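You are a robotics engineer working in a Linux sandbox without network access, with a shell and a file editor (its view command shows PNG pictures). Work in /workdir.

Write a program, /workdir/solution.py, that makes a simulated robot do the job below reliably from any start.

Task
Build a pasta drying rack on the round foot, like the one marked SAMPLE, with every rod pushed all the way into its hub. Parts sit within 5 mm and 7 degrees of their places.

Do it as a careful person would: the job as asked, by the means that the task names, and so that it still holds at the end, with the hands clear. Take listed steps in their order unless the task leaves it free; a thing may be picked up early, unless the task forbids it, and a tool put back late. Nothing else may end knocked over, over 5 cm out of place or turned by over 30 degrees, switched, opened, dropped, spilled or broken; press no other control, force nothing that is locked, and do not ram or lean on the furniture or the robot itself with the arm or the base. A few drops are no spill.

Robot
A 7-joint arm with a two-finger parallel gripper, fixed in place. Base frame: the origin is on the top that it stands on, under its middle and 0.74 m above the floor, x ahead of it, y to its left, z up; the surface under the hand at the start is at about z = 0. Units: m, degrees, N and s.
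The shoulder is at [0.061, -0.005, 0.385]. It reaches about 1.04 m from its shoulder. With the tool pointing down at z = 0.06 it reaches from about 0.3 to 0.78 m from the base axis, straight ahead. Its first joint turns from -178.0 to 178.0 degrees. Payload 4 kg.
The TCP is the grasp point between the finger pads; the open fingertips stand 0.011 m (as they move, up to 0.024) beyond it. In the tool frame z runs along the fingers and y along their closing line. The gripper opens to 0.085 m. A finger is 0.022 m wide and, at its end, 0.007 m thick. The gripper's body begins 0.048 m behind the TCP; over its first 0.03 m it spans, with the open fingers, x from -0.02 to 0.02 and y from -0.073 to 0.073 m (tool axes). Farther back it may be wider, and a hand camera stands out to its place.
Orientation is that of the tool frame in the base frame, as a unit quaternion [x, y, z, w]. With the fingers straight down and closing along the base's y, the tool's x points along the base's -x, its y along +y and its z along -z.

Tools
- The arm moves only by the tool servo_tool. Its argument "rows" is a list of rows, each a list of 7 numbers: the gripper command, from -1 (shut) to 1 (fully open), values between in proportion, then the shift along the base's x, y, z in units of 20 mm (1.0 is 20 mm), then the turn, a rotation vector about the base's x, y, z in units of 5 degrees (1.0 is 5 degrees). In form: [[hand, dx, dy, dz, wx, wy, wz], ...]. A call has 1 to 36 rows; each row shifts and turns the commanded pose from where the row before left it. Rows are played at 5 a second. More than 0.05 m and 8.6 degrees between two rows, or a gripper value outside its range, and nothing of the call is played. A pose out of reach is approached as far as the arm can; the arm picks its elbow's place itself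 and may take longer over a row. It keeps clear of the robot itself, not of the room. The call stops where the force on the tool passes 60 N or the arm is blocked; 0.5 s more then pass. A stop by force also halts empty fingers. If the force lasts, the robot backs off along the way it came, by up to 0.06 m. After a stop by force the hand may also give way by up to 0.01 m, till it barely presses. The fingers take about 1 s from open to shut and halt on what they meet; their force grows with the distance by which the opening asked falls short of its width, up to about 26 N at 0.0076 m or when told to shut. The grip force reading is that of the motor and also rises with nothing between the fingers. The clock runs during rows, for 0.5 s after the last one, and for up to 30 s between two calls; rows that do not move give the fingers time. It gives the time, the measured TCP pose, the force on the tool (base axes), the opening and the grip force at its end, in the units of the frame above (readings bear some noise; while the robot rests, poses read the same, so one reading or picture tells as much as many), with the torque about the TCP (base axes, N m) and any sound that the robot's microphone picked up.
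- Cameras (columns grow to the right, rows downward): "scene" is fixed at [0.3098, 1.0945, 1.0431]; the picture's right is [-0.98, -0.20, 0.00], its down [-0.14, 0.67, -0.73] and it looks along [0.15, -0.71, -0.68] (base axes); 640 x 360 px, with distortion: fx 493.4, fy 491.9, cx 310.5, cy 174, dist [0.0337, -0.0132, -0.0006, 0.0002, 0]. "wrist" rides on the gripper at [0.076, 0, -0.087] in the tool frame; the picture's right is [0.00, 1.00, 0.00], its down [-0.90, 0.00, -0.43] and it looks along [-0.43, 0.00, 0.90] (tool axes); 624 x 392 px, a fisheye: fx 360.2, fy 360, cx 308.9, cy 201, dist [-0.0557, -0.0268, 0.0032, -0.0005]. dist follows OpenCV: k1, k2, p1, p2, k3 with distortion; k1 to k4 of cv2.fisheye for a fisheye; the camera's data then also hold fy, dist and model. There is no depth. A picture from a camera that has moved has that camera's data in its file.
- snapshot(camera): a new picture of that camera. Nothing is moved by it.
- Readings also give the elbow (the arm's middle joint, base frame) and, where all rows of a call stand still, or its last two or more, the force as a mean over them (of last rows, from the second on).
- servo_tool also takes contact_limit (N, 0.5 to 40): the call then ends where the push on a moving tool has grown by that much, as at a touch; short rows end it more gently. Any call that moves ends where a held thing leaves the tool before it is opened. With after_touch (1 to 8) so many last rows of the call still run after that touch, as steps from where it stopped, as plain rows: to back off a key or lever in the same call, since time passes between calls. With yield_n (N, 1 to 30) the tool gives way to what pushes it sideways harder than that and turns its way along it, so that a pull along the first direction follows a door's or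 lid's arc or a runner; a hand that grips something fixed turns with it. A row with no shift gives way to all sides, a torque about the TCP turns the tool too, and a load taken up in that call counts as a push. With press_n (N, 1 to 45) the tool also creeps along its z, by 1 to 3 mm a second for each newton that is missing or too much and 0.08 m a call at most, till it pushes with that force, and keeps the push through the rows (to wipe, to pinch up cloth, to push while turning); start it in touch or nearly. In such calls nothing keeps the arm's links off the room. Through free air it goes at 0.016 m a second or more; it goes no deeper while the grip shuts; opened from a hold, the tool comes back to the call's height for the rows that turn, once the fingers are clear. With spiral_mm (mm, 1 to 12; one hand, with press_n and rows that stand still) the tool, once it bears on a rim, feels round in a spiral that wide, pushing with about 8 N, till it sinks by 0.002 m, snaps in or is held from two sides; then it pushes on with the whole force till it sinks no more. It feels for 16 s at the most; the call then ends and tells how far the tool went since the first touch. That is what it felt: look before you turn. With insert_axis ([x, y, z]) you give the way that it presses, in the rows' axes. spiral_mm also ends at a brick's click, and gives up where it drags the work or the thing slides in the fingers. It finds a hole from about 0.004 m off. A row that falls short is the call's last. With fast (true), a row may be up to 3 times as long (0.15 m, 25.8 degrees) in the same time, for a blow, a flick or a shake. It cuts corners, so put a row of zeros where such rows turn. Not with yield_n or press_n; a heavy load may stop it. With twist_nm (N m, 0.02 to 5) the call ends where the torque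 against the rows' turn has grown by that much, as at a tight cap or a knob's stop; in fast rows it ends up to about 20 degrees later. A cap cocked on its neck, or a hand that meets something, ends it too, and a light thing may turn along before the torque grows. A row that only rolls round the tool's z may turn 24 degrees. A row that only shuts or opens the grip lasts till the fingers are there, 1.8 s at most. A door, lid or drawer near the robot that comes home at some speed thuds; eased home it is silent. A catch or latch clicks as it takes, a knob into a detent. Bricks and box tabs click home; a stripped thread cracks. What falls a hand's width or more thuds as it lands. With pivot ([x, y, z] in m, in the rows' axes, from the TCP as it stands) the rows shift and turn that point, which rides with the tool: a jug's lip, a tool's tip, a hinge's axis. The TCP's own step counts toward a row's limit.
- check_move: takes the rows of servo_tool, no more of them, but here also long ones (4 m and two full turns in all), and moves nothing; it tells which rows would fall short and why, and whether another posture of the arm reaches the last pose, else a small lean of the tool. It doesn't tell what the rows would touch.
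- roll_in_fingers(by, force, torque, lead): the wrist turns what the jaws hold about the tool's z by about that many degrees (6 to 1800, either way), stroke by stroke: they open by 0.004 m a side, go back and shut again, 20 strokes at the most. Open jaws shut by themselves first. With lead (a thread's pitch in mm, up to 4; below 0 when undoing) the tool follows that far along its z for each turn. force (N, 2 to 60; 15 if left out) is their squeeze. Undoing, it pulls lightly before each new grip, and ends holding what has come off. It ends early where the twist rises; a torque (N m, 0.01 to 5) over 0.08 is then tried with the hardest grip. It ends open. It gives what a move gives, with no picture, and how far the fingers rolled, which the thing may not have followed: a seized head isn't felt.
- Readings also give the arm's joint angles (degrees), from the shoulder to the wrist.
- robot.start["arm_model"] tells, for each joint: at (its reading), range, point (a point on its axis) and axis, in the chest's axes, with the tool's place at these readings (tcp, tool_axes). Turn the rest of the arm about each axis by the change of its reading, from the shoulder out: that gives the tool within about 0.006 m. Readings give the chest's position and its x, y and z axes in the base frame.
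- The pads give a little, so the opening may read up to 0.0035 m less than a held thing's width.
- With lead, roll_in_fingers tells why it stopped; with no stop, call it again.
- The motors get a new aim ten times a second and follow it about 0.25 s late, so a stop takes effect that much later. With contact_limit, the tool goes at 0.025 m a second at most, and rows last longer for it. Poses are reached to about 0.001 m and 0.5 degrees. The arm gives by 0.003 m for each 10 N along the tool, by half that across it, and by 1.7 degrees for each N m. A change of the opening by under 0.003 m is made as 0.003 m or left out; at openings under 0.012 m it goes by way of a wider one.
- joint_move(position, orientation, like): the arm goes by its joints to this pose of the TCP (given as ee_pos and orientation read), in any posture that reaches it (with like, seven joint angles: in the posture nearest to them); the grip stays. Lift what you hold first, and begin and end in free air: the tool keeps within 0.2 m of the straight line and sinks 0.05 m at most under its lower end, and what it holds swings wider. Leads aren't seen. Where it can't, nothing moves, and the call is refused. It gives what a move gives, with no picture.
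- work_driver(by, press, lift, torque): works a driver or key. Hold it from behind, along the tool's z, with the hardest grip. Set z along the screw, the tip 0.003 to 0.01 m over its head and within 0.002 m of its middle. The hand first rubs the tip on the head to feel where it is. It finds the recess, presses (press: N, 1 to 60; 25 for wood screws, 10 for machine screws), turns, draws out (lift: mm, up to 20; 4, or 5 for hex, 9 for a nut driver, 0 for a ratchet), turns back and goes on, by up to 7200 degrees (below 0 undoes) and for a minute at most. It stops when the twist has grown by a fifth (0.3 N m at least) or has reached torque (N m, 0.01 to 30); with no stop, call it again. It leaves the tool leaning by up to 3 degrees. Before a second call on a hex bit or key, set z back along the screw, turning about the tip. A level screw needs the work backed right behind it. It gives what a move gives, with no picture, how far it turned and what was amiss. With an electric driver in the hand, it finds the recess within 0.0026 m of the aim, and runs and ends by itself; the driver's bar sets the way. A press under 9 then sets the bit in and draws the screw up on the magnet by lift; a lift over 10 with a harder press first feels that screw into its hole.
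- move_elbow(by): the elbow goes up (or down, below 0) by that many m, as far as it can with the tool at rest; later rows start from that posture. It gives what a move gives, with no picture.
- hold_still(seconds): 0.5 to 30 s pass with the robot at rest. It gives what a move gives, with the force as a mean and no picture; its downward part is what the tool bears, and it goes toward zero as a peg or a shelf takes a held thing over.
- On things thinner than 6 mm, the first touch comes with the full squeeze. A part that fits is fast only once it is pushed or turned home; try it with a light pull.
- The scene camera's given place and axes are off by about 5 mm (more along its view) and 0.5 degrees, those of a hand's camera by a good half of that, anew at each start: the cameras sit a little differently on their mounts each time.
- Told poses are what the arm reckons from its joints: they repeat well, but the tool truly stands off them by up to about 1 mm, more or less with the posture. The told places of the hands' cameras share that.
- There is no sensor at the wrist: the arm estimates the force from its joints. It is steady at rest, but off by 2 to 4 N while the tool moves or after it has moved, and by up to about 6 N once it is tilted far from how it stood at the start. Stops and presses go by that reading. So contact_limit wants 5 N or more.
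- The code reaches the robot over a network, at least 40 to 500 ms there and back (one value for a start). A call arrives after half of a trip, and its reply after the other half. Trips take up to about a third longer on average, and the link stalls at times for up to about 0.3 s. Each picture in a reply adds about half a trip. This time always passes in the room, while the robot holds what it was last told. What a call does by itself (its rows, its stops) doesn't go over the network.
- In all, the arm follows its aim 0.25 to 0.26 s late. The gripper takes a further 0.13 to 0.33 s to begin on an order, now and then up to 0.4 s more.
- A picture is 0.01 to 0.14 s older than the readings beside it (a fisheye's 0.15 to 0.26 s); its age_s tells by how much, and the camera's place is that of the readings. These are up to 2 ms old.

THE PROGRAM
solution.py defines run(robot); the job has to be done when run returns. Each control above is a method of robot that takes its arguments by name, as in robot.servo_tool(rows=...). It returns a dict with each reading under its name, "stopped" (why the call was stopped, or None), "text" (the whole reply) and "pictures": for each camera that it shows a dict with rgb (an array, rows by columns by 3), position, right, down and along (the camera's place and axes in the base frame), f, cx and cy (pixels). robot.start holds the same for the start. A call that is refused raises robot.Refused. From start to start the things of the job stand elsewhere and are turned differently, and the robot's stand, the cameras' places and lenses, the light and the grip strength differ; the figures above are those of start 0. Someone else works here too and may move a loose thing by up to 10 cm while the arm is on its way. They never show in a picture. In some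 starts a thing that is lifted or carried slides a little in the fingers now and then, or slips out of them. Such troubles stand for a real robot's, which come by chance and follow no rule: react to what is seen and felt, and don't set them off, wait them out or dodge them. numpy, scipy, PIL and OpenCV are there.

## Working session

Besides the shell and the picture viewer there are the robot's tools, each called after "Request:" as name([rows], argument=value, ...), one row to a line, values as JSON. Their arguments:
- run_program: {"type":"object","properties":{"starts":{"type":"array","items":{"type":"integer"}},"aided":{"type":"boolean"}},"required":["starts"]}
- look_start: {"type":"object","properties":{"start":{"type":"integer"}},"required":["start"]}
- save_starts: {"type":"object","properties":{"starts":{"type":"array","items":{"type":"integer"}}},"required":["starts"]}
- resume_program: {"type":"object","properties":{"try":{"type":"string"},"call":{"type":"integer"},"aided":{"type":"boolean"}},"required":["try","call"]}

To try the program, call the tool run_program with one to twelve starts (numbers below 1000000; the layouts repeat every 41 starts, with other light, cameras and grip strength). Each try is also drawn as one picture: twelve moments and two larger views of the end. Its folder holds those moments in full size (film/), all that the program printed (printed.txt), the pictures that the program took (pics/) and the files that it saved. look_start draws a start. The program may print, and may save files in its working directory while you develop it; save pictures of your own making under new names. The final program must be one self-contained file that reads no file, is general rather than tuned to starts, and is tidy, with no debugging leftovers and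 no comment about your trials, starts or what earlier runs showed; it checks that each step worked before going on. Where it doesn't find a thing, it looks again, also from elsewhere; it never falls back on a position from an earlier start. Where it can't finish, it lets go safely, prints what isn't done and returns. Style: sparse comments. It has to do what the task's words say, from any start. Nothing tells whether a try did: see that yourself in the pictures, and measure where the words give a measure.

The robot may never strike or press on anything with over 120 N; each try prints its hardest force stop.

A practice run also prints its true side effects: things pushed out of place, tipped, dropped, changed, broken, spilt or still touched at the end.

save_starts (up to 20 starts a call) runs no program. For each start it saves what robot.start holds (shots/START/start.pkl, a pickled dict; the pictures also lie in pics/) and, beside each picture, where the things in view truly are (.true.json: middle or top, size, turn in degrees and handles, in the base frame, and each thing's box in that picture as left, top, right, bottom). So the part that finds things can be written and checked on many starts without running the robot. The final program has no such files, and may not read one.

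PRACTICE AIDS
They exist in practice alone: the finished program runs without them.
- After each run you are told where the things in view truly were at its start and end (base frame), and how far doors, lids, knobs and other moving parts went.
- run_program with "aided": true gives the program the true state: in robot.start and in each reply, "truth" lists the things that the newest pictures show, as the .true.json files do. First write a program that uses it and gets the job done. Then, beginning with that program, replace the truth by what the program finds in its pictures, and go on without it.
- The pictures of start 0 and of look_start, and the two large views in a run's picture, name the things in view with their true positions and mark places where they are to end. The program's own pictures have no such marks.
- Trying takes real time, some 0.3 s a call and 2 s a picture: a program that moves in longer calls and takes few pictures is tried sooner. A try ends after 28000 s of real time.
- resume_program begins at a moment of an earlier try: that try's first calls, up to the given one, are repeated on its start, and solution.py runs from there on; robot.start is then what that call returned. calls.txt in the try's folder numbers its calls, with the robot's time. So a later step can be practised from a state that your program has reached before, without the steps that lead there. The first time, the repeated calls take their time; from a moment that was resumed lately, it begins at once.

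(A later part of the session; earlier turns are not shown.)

```bash
cd /workdir && cat src/p5_job.py
```

```text
# ---------------------------------------------------------------- the job

class Job:
    def __init__(self, robot):
        self.robot, self.arm = robot, Arm(robot)
        self.mount = np.zeros(6)
        self.maps, self.ghosts = [], []
        self.fixed, self.loose, self.stack, self.spokes = [], [], [], []
        self.held = None
        eye, axes = lens_frame(robot.start['pictures']['wrist'])
        self.lens = (eye - self.arm.p) @ self.arm.R, axes @ self.arm.R

    # ------------------------------------------------------------ moving and looking

    def room(self, without=(), extra=()):
        parts = self.fixed + self.loose + self.stack + self.spokes + list(extra)
        return Room(*obstacles(part for part in parts if part not in without))

    def hand(self):
        return hand_balls(self.arm.width, self.held.balls()) if self.held else hand_balls(self.arm.opening)

    def check_hold(self):
        if self.held and self.arm.width < WIDTH[self.held.kind] - 0.004:
            raise Trouble(f'the {self.held.kind} slipped out of the fingers')

    def go(self, pose):
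        for _ in range(3):
            arrived = self.arm.follow(self.room().route(self.arm.pose, pose, self.hand()))
            self.check_hold()
            if arrived:
                return
            self.arm.raise_elbow()
        raise Trouble('the arm did not get where it should')

    def line(self, pose, step=0.02, rest=0, **options):
        arrived = self.arm.line(pose, step, rest, **options)
        self.check_hold()
        return arrived

    def look(self):
        picture = self.robot.snapshot(camera='wrist')['pictures']['wrist']
        eye, axes = lens_frame(picture)
        R = Rot.from_matrix(axes.T @ self.lens[1]).as_matrix()
        return View(picture, eye - R @ self.lens[0], R, self.arm.width, self.mount)

    def look_at(self, point, distance, turns=(0, -45, 45)):
        """A view of the point from that far behind it, with the hand turned by about one of the turns."""
        angles = grid(azimuth(point) + np.array(turns), range(-30, 51, 10), range(-30, 31, 10))
        poses = backed(poses_at(point, angles), distance)
        cost = self.room().cost(poses, self.hand()) + 2 * lean_cost(poses) + np.abs(wrap(angles[:, 0] - angles[0, 0])) / 90
        if np.isinf(cost.min()):
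            if distance > 0.45:
                raise Trouble('found no place to look from')
            return self.look_at(point, distance + 0.06, turns)
        self.go(poses[cost.argmin()])
        return self.look()

    def overlook(self, direction, pitch):
        self.go(cartesian(np.array([[np.clip(direction, -80, 88), 0.275 + 0.005 * pitch, 0.47, 0, pitch, 0]]))[0])
        return self.look()

    # ------------------------------------------------------------ finding the parts

    def taken(self, but=None):
        spots = [(part.p, RADIUS[part.kind]) for part in self.loose + self.stack[:1] if part is not but and part.kind != 'rod']
        for part in self.fixed:
            if part.kind == 'sample':
                spots.append((part.p, 0.1))
            else:
                spots += [(part.p + part.R @ [x, 0, z], 0.04) for x, z in grid([-0.06, 0, 0.06], [-0.04, 0.04])]
        return spots + self.ghosts

    def survey(self):
        self.arm.opening = 0.085
        self.arm.line(moved(self.arm.pose, (0.46 - self.arm.p[2]) * UP), 0.04)
        start = azimuth(self.arm.p)
        self.maps = [self.overlook(start + turn, 28) for turn in (0, 32, -32)]
        cradles = find_cradles(self.maps)
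        self.middle = azimuth(sum(score ** 4 * unit(spot - SHOULDER) for score, spot, _ in cradles) + SHOULDER)
        for more in (((-55, 25), (-25, 45), (25, 45), (55, 25)), ((70, 35), (35, 20), (0, 40), (-35, 20), (-70, 35))):
            self.maps += [self.overlook(self.middle + turn, pitch) for turn, pitch in more]
            cradles, (score, spot) = find_cradles(self.maps), find_sample(self.maps)
            if score > 0.22 and min(found[0] for found in cradles) > 0.55:
                break
        else:
            raise Trouble('the sample and the two cradles of rods were not all found')
        self.fixed = [Part('sample', spot)] + [Part.lying('cradle', spot, angle) for _, spot, angle in cradles]
        self.loose = [Part('rod', cradle.p + slot * SLOT_GAP * cradle.R[:, 0], cradle.R)
                      for cradle in self.fixed[1:] for slot in np.arange(-2.5, 3)]
        for kind, count in (('foot', 1), ('hub', 3), ('post', 1), ('knob', 1)):
            found = find_standing(kind, self.maps, count, self.taken())
            self.loose += [Part(kind, spot) for score, spot in found if score > 0.3]

    def refresh(self, part, views, radius=0.13):
        """Updates a standing part from the views; tells whether it was found."""
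        quality, found = fit_standing(part.kind, views, part.p)
        if quality < 0.7:
            for score, spot in find_standing(part.kind, views, 2, self.taken(part), (part.p, radius)):
                if score > 0.2:
                    quality, found = max((quality, found), fit_standing(part.kind, views, spot), key=lambda f: f[0])
        if quality > 0.55:
            part.p, part.R = found.p, found.R
        return quality > 0.55

    def inspect(self, part):
        """Looks at a standing part from near, then from farther off and from other sides."""
        self.arm.opening = 0.085
        for distance, turns in ((0.12, (0, -45, 45)), (0.24, (60, -60, 0)), (0.3, (-60, 0, 60))):
            if self.refresh(part, [self.look_at(at(part.p, HEIGHT[part.kind]), distance, turns)], distance + 0.02):
                return True
        return False

    def seek(self, kind):
        """Finds one more part of the kind anywhere on the table."""
        for attempt in range(4):
            if attempt % 2:
                self.maps = [self.overlook(self.middle + turn + 5 * attempt, pitch)
                             for turn, pitch in ((-65, 25), (-40, 45), (-20, 22), (0, 45), (15, 22), (30, 45), (50, 25))]
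            for score, spot in find_standing(kind, self.maps, 1, self.taken()):
                part = Part(kind, spot)
                self.loose.append(part)
                if score > 0.2 and self.inspect(part):
                    return part
                self.loose.remove(part)
                self.ghosts.append((spot, 0.005))
        raise Trouble(f'a {kind} was not found')

    def confirm(self, part):
        if self.inspect(part):
            return part
        self.loose.remove(part)
        self.ghosts.append((part.p, 0.005))
        return self.seek(part.kind)

    def of_kind(self, kind):
        return [part for part in self.loose if part.kind == kind]

    def take_stock(self):
        """Measures the camera's mounting on the foot, then makes sure of each standing part."""
        foot = self.confirm(self.of_kind('foot')[0]) if self.of_kind('foot') else self.seek('foot')
        for _ in range(3):
            views = [self.look_at(foot.point(0.03), distance, (turn, turn / 2)) for turn, distance in
                     ((90, 0.21), (90, 0.09), (0, 0.09), (-90, 0.09), (-90, 0.21), (0, 0.21))]
            quality, mount = fit_mount(views, foot)
            if quality > 0.6:
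                break
            foot = self.confirm(foot)
        else:
            raise Trouble('the pictures of the foot do not agree')
        self.mount = mount
        self.refresh(foot, views)
        for view in self.maps:
            view.remount(mount)
        for part in sorted(self.loose, key=lambda part: azimuth(part.p)):
            if part.kind in ('post', 'hub', 'knob'):
                self.confirm(part)
        for kind, count in (('hub', 3), ('post', 1), ('knob', 1)):
            while len(self.of_kind(kind)) < count:
                self.seek(kind)

    # ------------------------------------------------------------ picking up and setting down

    def pick_costs(self, part, angles, extra=()):
        poses, balls = grasps(part, angles), hand_balls(OPENING[part.kind])
        room = self.room([part], extra)
        return np.maximum(room.cost(backed(poses, 0.035), balls), room.cost(backed(poses, HOVER + 0.02), balls)) \
            + self.room([part] + self.loose + self.fixed[1:], extra).cost(moved(poses, 0.03 * UP), balls) / 4 \
            + 2 * posture(poses)[2] ** 8 + lean_cost(poses)

    def feel(self, view):
        """Measures how the part sits in the fingers; tells whether it could."""
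        part, pads = self.held.carried_to(view.p, view.R), view.p + 0.014 * view.R[:, 2]
        starts = [(0, 0, 0), (0, 0, 0.005), (0.005, 0, 0), (-0.005, 0, 0), (0.01, 0, 0.002), (-0.01, 0, 0.002),
                  (0, 0, 0.002, 0, 6), (0, 0, 0.002, 0, -6), (0, 0, 0.002, 0, 14), (0, 0, 0.002, 0, -14)]
        quality, found = measure(part, [view], [0.006, 0.0004, 0.005], [0, 6, 0.5], view.R, pads, starts)
        end, doubt = ROD_HALF * (part.kind == 'rod'), 0.004 if part.kind == 'post' else 0.002
        if np.linalg.norm(found.point(end) - part.point(end)) < doubt and found.axis @ part.axis > np.cos(np.radians(2)):
            found = measure(part, [view], [0.003, 0.0004, 0], [0, 1, 0.5], view.R, pads)[1]
        if quality > 0.55:
            self.held = found.seen_from(view.p, view.R)
        return quality > 0.55

    def refresh_rod(self, rod, view):
        starts = [(0, 0, 0)] + [(x, 0, z) for x, z in grid([0, -0.005, 0.005], [0, -0.007, 0.007])[1:]]
        quality, found = measure(rod, [view], [0.005, 0, 0.005], [0, 3, 0], rod.R, starts=starts)
        if quality > 0.6:
            rod.p, rod.R = found.p, found.R
        return quality > 0.6

    def pick(self, part, costs):
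        """Takes a part with the grasp that suits costs(angles), and lifts it."""
        arm = self.arm
        for _ in range(5):
            angles = grasp_angles(part)
            cost = self.pick_costs(part, angles) + costs(angles)
            if np.isinf(cost.min()):
                raise Trouble(f'the {part.kind} is out of reach')
            choice = cost.argmin()
            aimed = grasps(part, angles)[choice]
            arm.opening = OPENING[part.kind] + 0.02
            self.go(backed(aimed, HOVER))
            view = self.look()
            if part.kind == 'rod':
                if not self.refresh_rod(part, view):
                    raise Trouble('a rod is not where it was')
            elif not self.refresh(part, [view]) and not self.inspect(part):
                self.loose.remove(part)
                raise Trouble(f'the {part.kind} is not where it was')
            poses = grasps(part, grasp_angles(part))
            poses = poses[np.all(np.abs(poses[:, 4:] - aimed[4:]) < 0.1, 1)]
            pose = poses[np.abs(wrap(poses[:, 3] - aimed[3])).argmin()]
            if flat(pose - aimed) < 0.012 and abs(wrap(pose[3] - aimed[3])) < 12 and flat(arm.p - view.p) < 0.002:
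                break
        else:
            raise Trouble(f'the {part.kind} does not stay in one place')
        arm.opening = OPENING[part.kind]
        self.line(backed(pose, 0.028), 0.015, rest=2)
        if not self.line(pose, 0.004, rest=1, contact_limit=8):
            raise Trouble(f'the fingers met something at the {part.kind}')
        if abs(arm.grip(0) - WIDTH[part.kind]) > 0.0025:
            raise Trouble(f'the fingers missed the {part.kind}')
        self.loose.remove(part)
        if part.kind == 'rod':
            part = Part.lying('rod', part.p, arm.pose[3])
        else:
            part = Part.standing(part.kind, part.p, arm.pose[3] - PEG_TURN.get(part.kind, 0))
        self.held = part.seen_from(arm.p, arm.R)
        self.held.p[1] = 0

    def lift(self):
        self.line(moved(self.arm.pose, 0.015 * UP), 0.006)
        way = unit(UP - 0.7 * self.arm.R[:, 2])
        self.line(moved(self.arm.pose, 0.06 * way), 0.02, rest=1)
        if not self.feel(self.look()):
            raise Trouble(f'the {self.held.kind} is not seen properly in the fingers')

    def let_go(self):
        """Opens the fingers and draws them back; returns the part where it was left."""
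        arm = self.arm
        part, self.held = self.held.carried_to(arm.p, arm.R), None
        arm.grip(WIDTH[part.kind] + 0.014)
        self.line(backed(arm.pose, 0.03), 0.01)
        arm.opening = OPENING[part.kind] + 0.02
        self.line(backed(arm.pose, HOVER - 0.03), rest=2)
        return part

    def place_costs(self, part, angles, point, headings, room):
        """For each grasp, the least cost of putting the part at the point."""
        balls, cost = hand_balls(OPENING[part.kind]), np.zeros(len(angles))
        for pitch in np.unique(angles[:, 1]):
            pose = grasps(part, angles[angles[:, 1] == pitch])[0]
            poses = placings(part.seen_from(pose[:3], frames(pose)), point, grid(headings, [pitch], [0]))
            cost[angles[:, 1] == pitch] = self.seat_costs(poses, room, balls).min()
        return cost

    def seat_costs(self, poses, room, balls):
        return np.max([room.cost(p, balls) for p in (moved(poses, 0.03 * UP), moved(poses, 0.06 * UP), backed(poses, HOVER))], 0) \
            + 2 * posture(poses)[2] ** 8

    def free_spots(self, part, margin):
        """Places on the table, nearest first, where the part would have room."""
        spots = table_spots(0.015)
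        reach, size = flat(spots - SHOULDER), RADIUS.get(part.kind, ROD_HALF)
        spots = spots[(reach > 0.27) & (reach < 0.66) & (np.abs(azimuth(spots) - self.middle) < 65) & (azimuth(spots) < 80)]
        bars, drums = obstacles(other for other in self.fixed + self.loose + self.stack if other is not part)
        room = Room(bars, drums)
        room.drums = room.drums[1:]
        spots = spots[room.gaps(np.c_[spots + 0.02 * UP, np.full(len(spots), size)]) > margin]
        ring = spots[:, None] + (size + 0.02) * toward(np.arange(0, 360, 30.))
        on_table = (share_of(self.maps, 'table', ring) > 0.3) | (flat(ring - part.p) < size + 0.05)
        spots = spots[on_table.mean(1) > 0.8]
        return spots[np.argsort(flat(spots - part.p))]

    def set_down(self, spot):
        headings = azimuth(spot) + np.arange(0, 360, 15)
        poses = placings(self.held, spot, grid(headings, [level_pitch(self.held)], [0]))
        cost = self.seat_costs(poses, self.room(), hand_balls(OPENING[self.held.kind])) + np.abs(poses[:, 3] - self.arm.pose[3]) / 400
        if np.isinf(cost.min()):
            raise Trouble(f'found no way to set the {self.held.kind} down')
        pose = poses[cost.argmin()]
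        self.go(moved(pose, 0.06 * UP))
        self.feel(self.look())
        pose = placings(self.held, spot, [[pose[3], level_pitch(self.held), 0]])[0]
        self.line(moved(pose, 0.012 * UP), 0.015)
        self.line(moved(pose, -0.001 * UP), 0.002, rest=1, contact_limit=8)
        part = self.let_go()
        part.p[2] = spot[2]
        self.loose.append(part)
        return part

    def shift(self, part, spot):
        headings = azimuth(spot) + np.arange(0, 360, 30)
        self.pick(part, lambda angles: self.place_costs(part, angles, spot, headings, self.room([part])))
        self.lift()
        part = self.set_down(spot)
        return part if self.refresh(part, [self.look()]) else self.confirm(part)

    # ------------------------------------------------------------ making room

    @staticmethod
    def rack_plan(foot):
        """The parts of the finished rack: the stack from the post up, and the rods from the bottom up."""
        stack, rods = [foot], []
        for kind in ('post', 'hub', 'hub', 'hub', 'knob'):
            stack.append(seat_on(stack[-1], kind))
            if kind == 'hub':
                rods += [spoke(stack[-1], hole) for hole in range(4)]
        return stack[1:], rods

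    def site_cost(self, foot):
        """How hard the rack is to build on the foot: the worst of its holes."""
        stack, rods = self.rack_plan(foot)
        room = self.room(self.loose + self.stack)
        if room.gaps(np.vstack([rod.balls() for rod in rods])).min() < 0.015:
            return np.inf
        angles = grid([-15, 0, 15], [-30, -15, 0, 15, 30])
        return max((entry_costs(rod, angles, room) + (angles[:, 0] / 15) ** 2).min() for rod in rods[:4] + rods[8:] + rods[4:8])

    def place_foot(self):
        foot = self.of_kind('foot')[0]
        here = self.site_cost(foot)
        if here > 2.5:
            sites = [(self.site_cost(Part('foot', spot, foot.R)) + 10 * flat(spot - foot.p), spot)
                     for spot in self.free_spots(foot, 0.02)[:120]]
            cost, spot = min(sites, key=lambda site: site[0], default=(np.inf, None))
            if cost < here - 0.5:
                foot = self.shift(foot, spot)
        self.pick(foot, lambda angles: 0)
        foot = self.let_go()
        self.loose.append(foot)
        quality, found = measure(foot, [self.look()], [0.003, 0.003, 0], [0, 0, 0])
        if quality < 0.55:
            raise Trouble('the foot is not where it was')
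        self.loose.remove(foot)
        self.stack = [Part.standing('foot', at(found.p, 0), found.yaw)]

    def clear_site(self):
        """Moves hubs and the knob away if the rack's rods will be in the way of taking them."""
        foot = self.stack[0]
        stack, rods = self.rack_plan(foot)
        hubs = sorted(self.of_kind('hub'), key=lambda hub: flat(hub.p - foot.p))
        for part, level in zip(hubs[1:] + self.of_kind('knob'), (1, 2, 3)):
            built = stack[:1 + level] + rods[:4 * level]

            def cost_at(spot):
                there = Part(part.kind, spot, part.R)
                angles = grasp_angles(there)
                self.loose[self.loose.index(part)] = there
                cost = self.pick_costs(there, angles, built) + self.seat_choice(there, angles, stack[1 + level], built)
                self.loose[self.loose.index(there)] = part
                return cost.min()

            if cost_at(part.p) > 4:
                spots = self.free_spots(part, 0.04)
                spots = spots[flat(spots - foot.p) > 0.27][:60:2]
                if len(spots):
                    self.shift(part, min(spots, key=lambda spot: cost_at(spot) + 5 * flat(spot - part.p)))

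    # ------------------------------------------------------------ stacking

    def seat_choice(self, part, angles, seat, extra=()):
        headings = seat.yaw + PEG_TURN.get(part.kind, 0) + np.arange(4) * 90
        return self.place_costs(part, angles, seat.p, headings, self.room([part], extra))

    def refresh_top(self, views):
        """Measures the top of the stack again; tells whether it is about where it was."""
        top = self.stack[-1]
        starts = [(0, 0, 0), (0.006, 0, 0), (-0.006, 0, 0), (0, 0.006, 0), (0, -0.006, 0)]
        quality, found = measure(top, views, [0.004, 0.004, 0], [0, 0, 0], starts=starts)
        if quality > 0.45:
            top.p = found.p
        return quality > 0.45

    def add_part(self, kind):
        arm, below = self.arm, self.stack[-1]
        part = min(self.of_kind(kind) or [self.seek(kind)], key=lambda part: flat(part.p - below.p))
        self.pick(part, lambda angles: self.seat_choice(part, angles, seat_on(below, kind)))
        self.lift()
        seat, room = seat_on(below, kind), self.room()
        headings = seat.yaw + PEG_TURN.get(kind, 0) + np.arange(4) * 90
        angles = grid(headings, [level_pitch(self.held)], [0])
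        cost = self.seat_costs(placings(self.held, seat.p, angles), room, hand_balls(OPENING[kind]))
        heading = headings[cost.argmin()]
        pose = placings(self.held, seat.p, angles)[cost.argmin()]
        sights = np.array([moved(pose, 0.045 * UP - back * toward(heading)) for back in (0.05, 0.04, 0.025)])
        self.go(sights[np.argmin(posture(sights)[2].clip(0.85))])
        view = self.look()
        self.feel(view)
        if not self.refresh_top([view]):
            raise Trouble('the rack is not where it was')
        seat = seat_on(below, kind)
        turns = [0, 4, -4, 8, -8] if kind != 'knob' else sorted(range(-44, 47, 4))
        for (x, y), turn in itertools.product([(0, 0), (0.0025, 0), (-0.0025, 0), (0, 0.0025), (0, -0.0025)], turns):
            pose = placings(self.held, seat.p + spin(UP * heading) @ [x, y, 0], [[heading + turn, level_pitch(self.held), 0]])[0]
            if arm.pose[2] < pose[2] + 0.018:
                self.line(np.r_[arm.pose[:2], pose[2] + 0.019, arm.pose[3:]])
            self.line(np.r_[pose[:2], arm.pose[2], pose[3:]], 0.015)
            self.line(moved(pose, 0.018 * UP), 0.012, rest=1)
            self.line(moved(pose, -0.002 * UP), 0.0015, rest=1, contact_limit=13)
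            if arm.p[2] < pose[2] + 0.006:
                break
        else:
            raise Trouble(f'the {kind} did not go onto its peg')
        self.line(np.r_[pose[:2], arm.p[2] + 0.0005, pose[3:]])
        part = self.let_go()
        part = Part.standing(kind, at(part.p, seat.p[2]), part.yaw)
        quality, found = measure(part, [self.look()], [0.001, 0.001, 0.003], [0, 0, 0])
        if quality < 0.45 or found.p[2] > seat.p[2] + 0.006:
            self.loose.append(found)
            raise Trouble(f'the {kind} does not sit on its peg')
        self.stack.append(part)

    # ------------------------------------------------------------ the rods

    def add_rod(self, hole):
        arm, hub = self.arm, self.stack[-1]
        room, rolls = self.room(), np.arange(-40, 41, 10)
        leans = grid(PITCHES, rolls)
        by_pitch = entry_costs(spoke(hub, hole), leans, room).reshape(len(PITCHES), -1).min(1)

        def costs(angles):
            return by_pitch[np.searchsorted(PITCHES, angles[:, 1])]

        def rating(rod):
            angles = grasp_angles(rod)
            return min((self.pick_costs(rod, angles) + costs(angles)).min(), 99) / 4 + 12 * flat(rod.p - hub.p)

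        self.pick(min(self.of_kind('rod'), key=rating), costs)
        self.lift()
        leans = grid([level_pitch(self.held)], rolls)
        roll = rolls[entry_costs(spoke(hub, hole), leans, room).argmin()]

        def pose_at(out, up=0., side=0.):
            rod = spoke(hub, hole)
            point = rod.point(-out) + up * UP + side * rod.R[:, 0]
            return placings(self.held, point, [[bearing(rod.axis), level_pitch(self.held), roll]])[0]

        for up, side in ((0.0015, 0), (0.0035, 0), (-0.0005, 0), (0.0015, 0.003), (0.0015, -0.003), (0.0055, 0), (-0.0025, 0)):
            self.go(pose_at(*SIGHT))
            view = self.look()
            self.feel(view)
            if not self.refresh_top([view]):
                raise Trouble('the rack is not where it was')
            self.line(pose_at(0.034, SIGHT[1] - 0.01))
            self.line(pose_at(0.03, up, side), 0.015, rest=2)
            self.line(pose_at(0.013, up, side), 0.004, rest=2)
            if self.tip_gap() < 0.0165:
                break
            self.line(pose_at(0.034, up, side), 0.006)
        else:
            raise Trouble('a rod did not go into its hole')
        self.line(pose_at(0.008), 0.003)
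        self.line(pose_at(-0.002), 0.003, rest=2)
        if self.tip_gap() > 0.003:
            raise Trouble('a rod did not go all the way in')
        self.line(pose_at(-0.0005), rest=1)
        self.let_go()
        self.spokes.append(spoke(hub, hole))

    def tip_gap(self):
        """How far the held rod's tip is from the end of its hole, going by where the hub is seen."""
        view, hub = self.look(), self.stack[-1]
        rod = self.held.carried_to(view.p, view.R)
        starts = [(0, 0, z) for z in (0, 0.003, 0.006, 0.009, -0.003)] + [(x, 0, 0.004) for x in (-0.003, 0.003)]
        quality, found = measure(hub, [view], [0.005, 0, 0.01], [0, 0, 0], Part.lying('rod', rod.p, bearing(rod.axis)).R, starts=starts)
        return (found.p - rod.point(ROD_HALF)) @ toward(bearing(rod.axis)) - HOLE_END if quality > 0.3 else np.inf

    def build(self):
        self.survey()
        self.take_stock()
        self.place_foot()
        self.clear_site()
        self.add_part('post')
        for _ in range(3):
            self.add_part('hub')
            for hole in (0, 2, 1, 3):
                self.add_rod(hole)
        self.add_part('knob')
        self.line(moved(self.arm.pose, 0.04 * UP))


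def run(robot):
    Job(robot).build()
```

```bash
cd /workdir && cat src/p2b_find.py src/p2c_fit.py
```

```text
# ---------------------------------------------------------------- finding things

def silhouette(kind):
    """Points (angle from the camera's side, radius, height) on the outline of a standing part."""
    if kind == 'sample':
        column = [(a, 0.028, z) for a in (-90, 90) for z in (0.18, 0.22, 0.26, 0.3)]
        shaft = [(a, SHAFT_R, z) for a in (-90, 90) for z in (0.1, 0.13, 0.15)]
        return np.r_[silhouette('foot'), column, shaft]
    r, h = RADIUS[kind], HEIGHT[kind]
    top = {'knob': 0.032, 'foot': 0.021}.get(kind, h)
    ring = [(a, r, 0. if abs(a) < 90 else top) for a in range(-165, 180, 30)]
    if kind == 'post':
        return np.array(ring + [(a, SHAFT_R, z) for a in (-90, 90) for z in (0.04, 0.06, 0.08, 0.1, 0.12)])
    return np.array(ring + [(a, r, top / 2) for a in (-90, 90)])


def likeness(kind, views, spots):
    """How well wood inside and table outside the outline fit a part standing at each spot."""
    angle, r, z = silhouette(kind).T
    total, weight, solid = np.zeros(len(spots)), np.full(len(spots), 0.1), np.ones(len(spots))
    for view in views:
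        to_eye = view.eye - spots
        distance = np.linalg.norm(to_eye, axis=1)
        out = toward(bearing(to_eye)[:, None] + angle)
        blur = out * (0.002 + 0.008 * distance[:, None, None])
        rim = spots[:, None] + out * r[:, None] + z[:, None] * UP
        core = spots[:, None] + np.linspace(0.01, z.max(), 8)[:, None] * UP
        wood, seen = view.read(view.wood, core)
        solid = np.minimum(solid, 1 - ((1 - wood) * seen).mean(1))
        share, means = to_eye[:, 2] / distance * seen.mean(1), []
        for points in (rim - 0.7 * blur, rim + blur):
            wood, seen = view.read(view.wood, points)
            means.append((wood * seen).sum(1) / np.maximum(seen.sum(1), 1))
            share = share * seen.mean(1)
        total += share * means[0] ** 3 * (1 - means[1])
        weight += share
    return total / weight * solid ** 3


def table_spots(step):
    spots = grid(np.arange(-0.5, 1.1, step), np.arange(-0.9, 1.0, step), [0])
    return spots[(flat(spots - SHOULDER) < 1.02) & (flat(spots - SHOULDER) > 0.1)]


def find_standing(kind, views, count=1, taken=(), around=None):
    """The best places (score, spot) for a kind of part, away from the taken (spot, radius)."""
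    size = RADIUS.get(kind, 0.082)
    step = 0.004 if size < 0.05 else 0.006
    spots = table_spots(step)
    if around is not None:
        spots = spots[flat(spots - around[0]) < around[1]]
    for spot, radius in taken:
        spots = spots[flat(spots - spot) > radius + size - 0.008]
    votes = np.zeros(len(spots))
    for view in views:
        inland, seen = view.read(view.inland, spots + 0.02 * UP)
        inland = inland * np.linalg.norm(spots - view.eye, axis=1) / view.lens['f'] / size
        votes += seen * np.where((inland > 0.3) & (inland < 2.2), 1, -0.9)
    spots, found = spots[votes > 0], []
    scores = likeness(kind, views, spots) if len(spots) else []
    while len(found) < count and len(spots):
        close = spots[np.argmax(scores)] + grid(*[np.linspace(-step, step, 9)] * 2, [0])
        fine = likeness(kind, views, close)
        found.append((fine.max(), close[fine > fine.max() - 0.01].mean(0)))
        keep = flat(spots - found[-1][1]) > 2 * size - 0.008
        spots, scores = spots[keep], scores[keep]
    return found


def share_of(views, name, points):
    """The mean of one of the views' masks at each point, over the views that show it."""
    values, seen = np.array([view.read(getattr(view, name), points) for view in views]).swapaxes(0, 1)
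    return (values * seen).sum(0) / np.maximum(seen.sum(0), 1)


def find_sample(views):
    """The best place (score, spot) for a foot that has dark hubs above it."""
    column = np.linspace(0.18, 0.31, 12)[:, None] * UP
    found = [(score * min(share_of(views, 'walnut', spot + column).mean() / 0.12, 1), spot)
             for score, spot in find_standing('sample', views, 4, around=(SHOULDER, 0.8))]
    return max(found, key=lambda f: f[0], default=(0, None))


def plan_view(views, z, origin, shape, step):
    """The brightness of the plane at height z as seen from above, and where it was seen."""
    points = np.dstack([*(np.mgrid[:shape[0], :shape[1]] * step + np.reshape(origin[:2], (2, 1, 1))), np.full(shape, z)])
    total, weight = np.zeros(shape), np.full(shape, 1e-9)
    for view in views:
        red, seen = view.read(view.smooth[..., 0] * (0.5 + 0.5 * view.wood), points)
        w = seen * ((view.eye[2] - z) / dot(points - view.eye, points - view.eye)) ** 3
        total += w * red
        weight += w
    return np.float32(total / weight), weight > 1e-6


def best_matches(picture, pattern, size, step, count, apart):
    """Best places (score, row and column, angle) of a pattern(along, across) turned any way."""
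    half = int(size / step)
    u = np.moveaxis(np.mgrid[-half:half + 1, -half:half + 1] * step, 0, -1)
    angles, scores = np.arange(0, 180, 3), []
    for a in angles:
        wanted, mask = pattern(u @ toward(a)[:2], u @ toward(a + 90)[:2])
        mask = np.float32(mask / mask.sum())
        wanted = np.float32(wanted - (wanted * mask).sum()) * mask
        match, mean, square = (cv2.filter2D(p, -1, k) for p, k in ((picture, wanted), (picture, mask), (picture ** 2, mask)))
        scores.append(match / np.sqrt((square - mean ** 2 + 200) * (wanted ** 2).sum() / mask.max()))
    turn, scores, found = np.argmax(scores, 0), np.max(scores, 0), []
    for _ in range(count):
        i = np.unravel_index(scores.argmax(), scores.shape)
        found.append((scores[i], np.array(i), angles[turn[i]]))
        cv2.circle(scores, (int(i[1]), int(i[0])), int(apart / step), -1., -1)
    return found


def cradle_pattern(along, across):
    rods = (np.abs(wrap(across - SLOT_GAP / 2, SLOT_GAP)) < 0.0065) & (np.abs(across) < 0.09) & (np.abs(along) < ROD_HALF)
    rails = (np.abs(np.abs(along) - 0.05) < 0.008) & (np.abs(across) < 0.1)
    return np.maximum(rods, 0.6 * rails), (np.abs(along) < 0.095) & (np.abs(across) < 0.125)


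def find_cradles(views):
    """The two best places (score, middle, direction of the rods) of full cradles."""
    origin, step = np.array([-0.35, -0.85, CRADLE_Z]), 0.003
    picture, _ = plan_view(views, CRADLE_Z, origin, (450, 570), step)
    found = best_matches(picture, cradle_pattern, 0.16, step, 2, 0.16)
    return [(score, origin + np.r_[i, 0] * step, angle) for score, i, angle in found]


# ---------------------------------------------------------------- measuring things

def outline(kind, eye):
    """Points and tangents of the edges that a turned part shows to an eye, in its own frame."""
    r, z = np.array(PROFILE[kind]).T
    normal = unit(np.c_[np.diff(z), -np.diff(r)])
    level = normal[:, 0] * r[:-1] - normal[:, 1] * (eye[2] - z[:-1])
    points, tangents = [], []
    for j in range(1, len(r) - 1):
        out = toward(np.linspace(0, 360, int(24 + 900 * r[j]), endpoint=False))
        below, above = (normal[k, 0] * (out @ eye) > level[k] for k in (j - 1, j))
        keep = (below != above) | (below & (normal[j - 1] @ normal[j] < 0.3))
        points.append(out[keep] * r[j] + z[j] * UP)
        tangents.append(np.cross(UP, out[keep]))
        if abs(level[j]) < normal[j, 0] * flat(eye):
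            t = np.linspace(0, 1, int((z[j + 1] - z[j]) / 0.003) + 3)[1:-1, None]
            graze = np.degrees(np.arccos(level[j] / normal[j, 0] / flat(eye)))
            for out in toward(bearing(eye) + np.array([-graze, graze])):
                a, b = out * r[j] + z[j] * UP, out * r[j + 1] + z[j + 1] * UP
                points.append(a + t * (b - a))
                tangents.append(unit(b - a) + 0 * t)
    points, tangents = np.vstack(points), np.vstack(tangents)
    ray = points[:, None] + unit(eye - points)[:, None] * np.geomspace(0.003, 0.18, 40)[:, None]
    peg = PEG_H * (kind in PEG_TURN)
    solid = np.interp(ray[..., 2], z[1:] + np.arange(len(z) - 1) * 1e-9, r[1:], left=0)
    solid = np.maximum(solid, 0.011 * ((ray[..., 2] > z[-1]) & (ray[..., 2] < z[-1] + peg)))
    keep = np.all(flat(ray) > solid - 0.0004, 1)
    return points[keep], tangents[keep]


def peg_outline(kind, eye):
    base, t = HEIGHT[kind] * UP, np.linspace(-0.75, 0.75, 7)[:, None]
    points, tangents = [], []
    for out in toward(PEG_TURN[kind] + np.arange(4) * 90.):
        side = np.cross(UP, out)
        for z in (PEG_H, 0.)[:1 + int(out @ eye > 0.025)]:
            points.append(base + z * UP + PEG_HALF * (out + t * side))
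            tangents.append(side + 0 * t)
        if max(out @ eye, side @ eye) > 0.025:
            points.append(base + PEG_HALF * (out + side) + (1 + t[1::2]) * PEG_H / 2 * UP)
            tangents.append(UP + 0 * t[1::2])
    return np.vstack(points), np.vstack(tangents)


def contrast(view, points, tangents, offsets):
    """Colour change across edges at the given offsets (px), with their pixels and normals."""
    uv = view.pixels(points)
    along = unit(view.pixels(points + 1e-4 * tangents) - uv + 1e-12)
    normal = along[:, ::-1] * [1, -1]
    spots = uv[:, None] + offsets[:, None] * normal[:, None]
    step = sum(k * sample(view.smooth, spots + (k * 0.6 * normal + j * along)[:, None]) for k in (-1, 1) for j in (-1, 0, 1))
    return np.linalg.norm(step, axis=-1) / 3.6, uv, normal


def peg_turn(kind, views, p, R=np.eye(3)):
    """The turn about its own axis at which a part's peg fits the pictures best."""
    angles, scores = np.arange(0, 90, 2.), []
    for turned in R @ spin(angles[:, None] * UP):
        total = []
        for view in views:
            points, tangents = peg_outline(kind, (view.eye - p) @ turned)
            edge = contrast(view, p + points @ turned.T, tangents @ turned.T, np.array([-0.8, 0, 0.8]))[0]
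            total.append(np.sqrt(edge.max(1)).mean())
        scores.append(np.mean(total))
    return angles[np.argmax(scores)]


def fit(kind, views, place, spread, widths=(10, 6, 3, 2, 1.5, 1.5), peg=False, start=0.):
    """Fits place(x) -> (position, rotation) to the part's edges; x has the given spread about 0.

    Returns x, and for the worst view the share of the edges that lie where they should.
    """
    spread = np.asarray(spread, float)
    x = start + 0 * spread
    for width in widths:
        offsets = np.arange(-width, width + 0.1, 0.5)
        found, (p, R) = [], place(x)
        for view in views:
            eye = (view.eye - p) @ R
            points, tangents = map(np.vstack, zip(*[part(kind, eye) for part in (outline, peg_outline)[:1 + peg]]))
            seen = view.sees(p + points @ R.T, view.pixels(p + points @ R.T))
            if seen.sum() < 12:
                return x, 0.
            edge, uv, normal = contrast(view, p + points[seen] @ R.T, tangents[seen] @ R.T, offsets)
            left, middle, right = edge[:, :-2], edge[:, 1:-1], edge[:, 2:]
            peak = offsets[1:-1] + 0.25 * (left - right) / np.minimum(left - 2 * middle + right, -1e-6)
            merit = np.sqrt(middle) * ((middle > left) & (middle >= right)) * np.exp(-(offsets[1:-1] / width) ** 2)
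            best = np.arange(len(uv)), merit.argmax(1)
            trust = np.clip((middle[best] - 2.5) / 6, 0, 1) * (merit[best] > 0)
            found.append((points[seen], uv + normal * np.clip(peak[best], -width, width)[:, None], normal, trust))

        def misses(x):
            p, R = place(x)
            return np.concatenate([dot(v.pixels(p + f[0] @ R.T) - f[1], f[2]) for v, f in zip(views, found)])

        miss, trust = misses(x), np.concatenate([f[3] for f in found])
        slope = np.array([misses(x + d) - miss for d in np.diag(spread * 0.01)]).T * 100
        change = np.zeros(len(x))
        for scale in np.maximum(np.array([0.7, 0.35, 0.2, 0.2]) * width, 0.5):
            weight = trust / (1 + ((miss + slope @ change) / scale) ** 2) ** 2 / scale ** 2 / 6
            change = -np.linalg.solve(slope.T * weight @ slope + np.eye(len(x)), slope.T * weight @ miss + x / spread)
        x = x + change * spread
    good = np.split((np.abs(misses(x)) < 1.2) & (trust > 0.2), np.cumsum([len(f[3]) for f in found])[:-1])
    return x, min(g.mean() for g in good)


def measure(part, views, shift, turn, axes=np.eye(3), pivot=None, starts=((0, 0, 0),), **options):
    """(quality, part) after fitting, with the spreads of shift and turn given in the axes."""
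    pivot = part.p if pivot is None else pivot

    def place(x):
        turned = spin(axes @ x[3:])
        return pivot + axes @ x[:3] + turned @ (part.p - pivot), turned @ part.R

    best = 0., part
    for start in starts:
        x, quality = fit(part.kind, views, place, np.r_[shift, turn] + 1e-7, start=np.pad(start, (0, 6 - len(start))), **options)
        if quality > best[0] + 0.05:
            best = quality, Part(part.kind, *place(x))
        if quality > 0.75:
            break
    return best


def fit_standing(kind, views, p):
    """(quality, part) for a part that stands upright near p."""
    quality, part = measure(Part(kind, p), views, [0.01, 0.01, 0], [0, 0, 0])
    if kind in PEG_TURN and quality > 0.4:
        part = Part.standing(kind, part.p, peg_turn(kind, views, part.p))
        part = measure(part, views, [0.003, 0.003, 0], [0, 0, 5], widths=(2.5, 2, 1.5, 1.5), peg=True)[1]
    return quality, part


def fit_mount(views, foot):
    """The camera's offset from its told place, from several views of the foot."""
    def place(x):
        for view in views:
            view.remount(x[2:])
        return foot.p + [x[0], x[1], 0], foot.R

    x, quality = fit('foot', views, place, [0.01, 0.01] + [0.003] * 3 + [0.3] * 3, (14, 10, 6, 3, 2, 1.5, 1.5))
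    place(x)
    return quality, x[2:]
```

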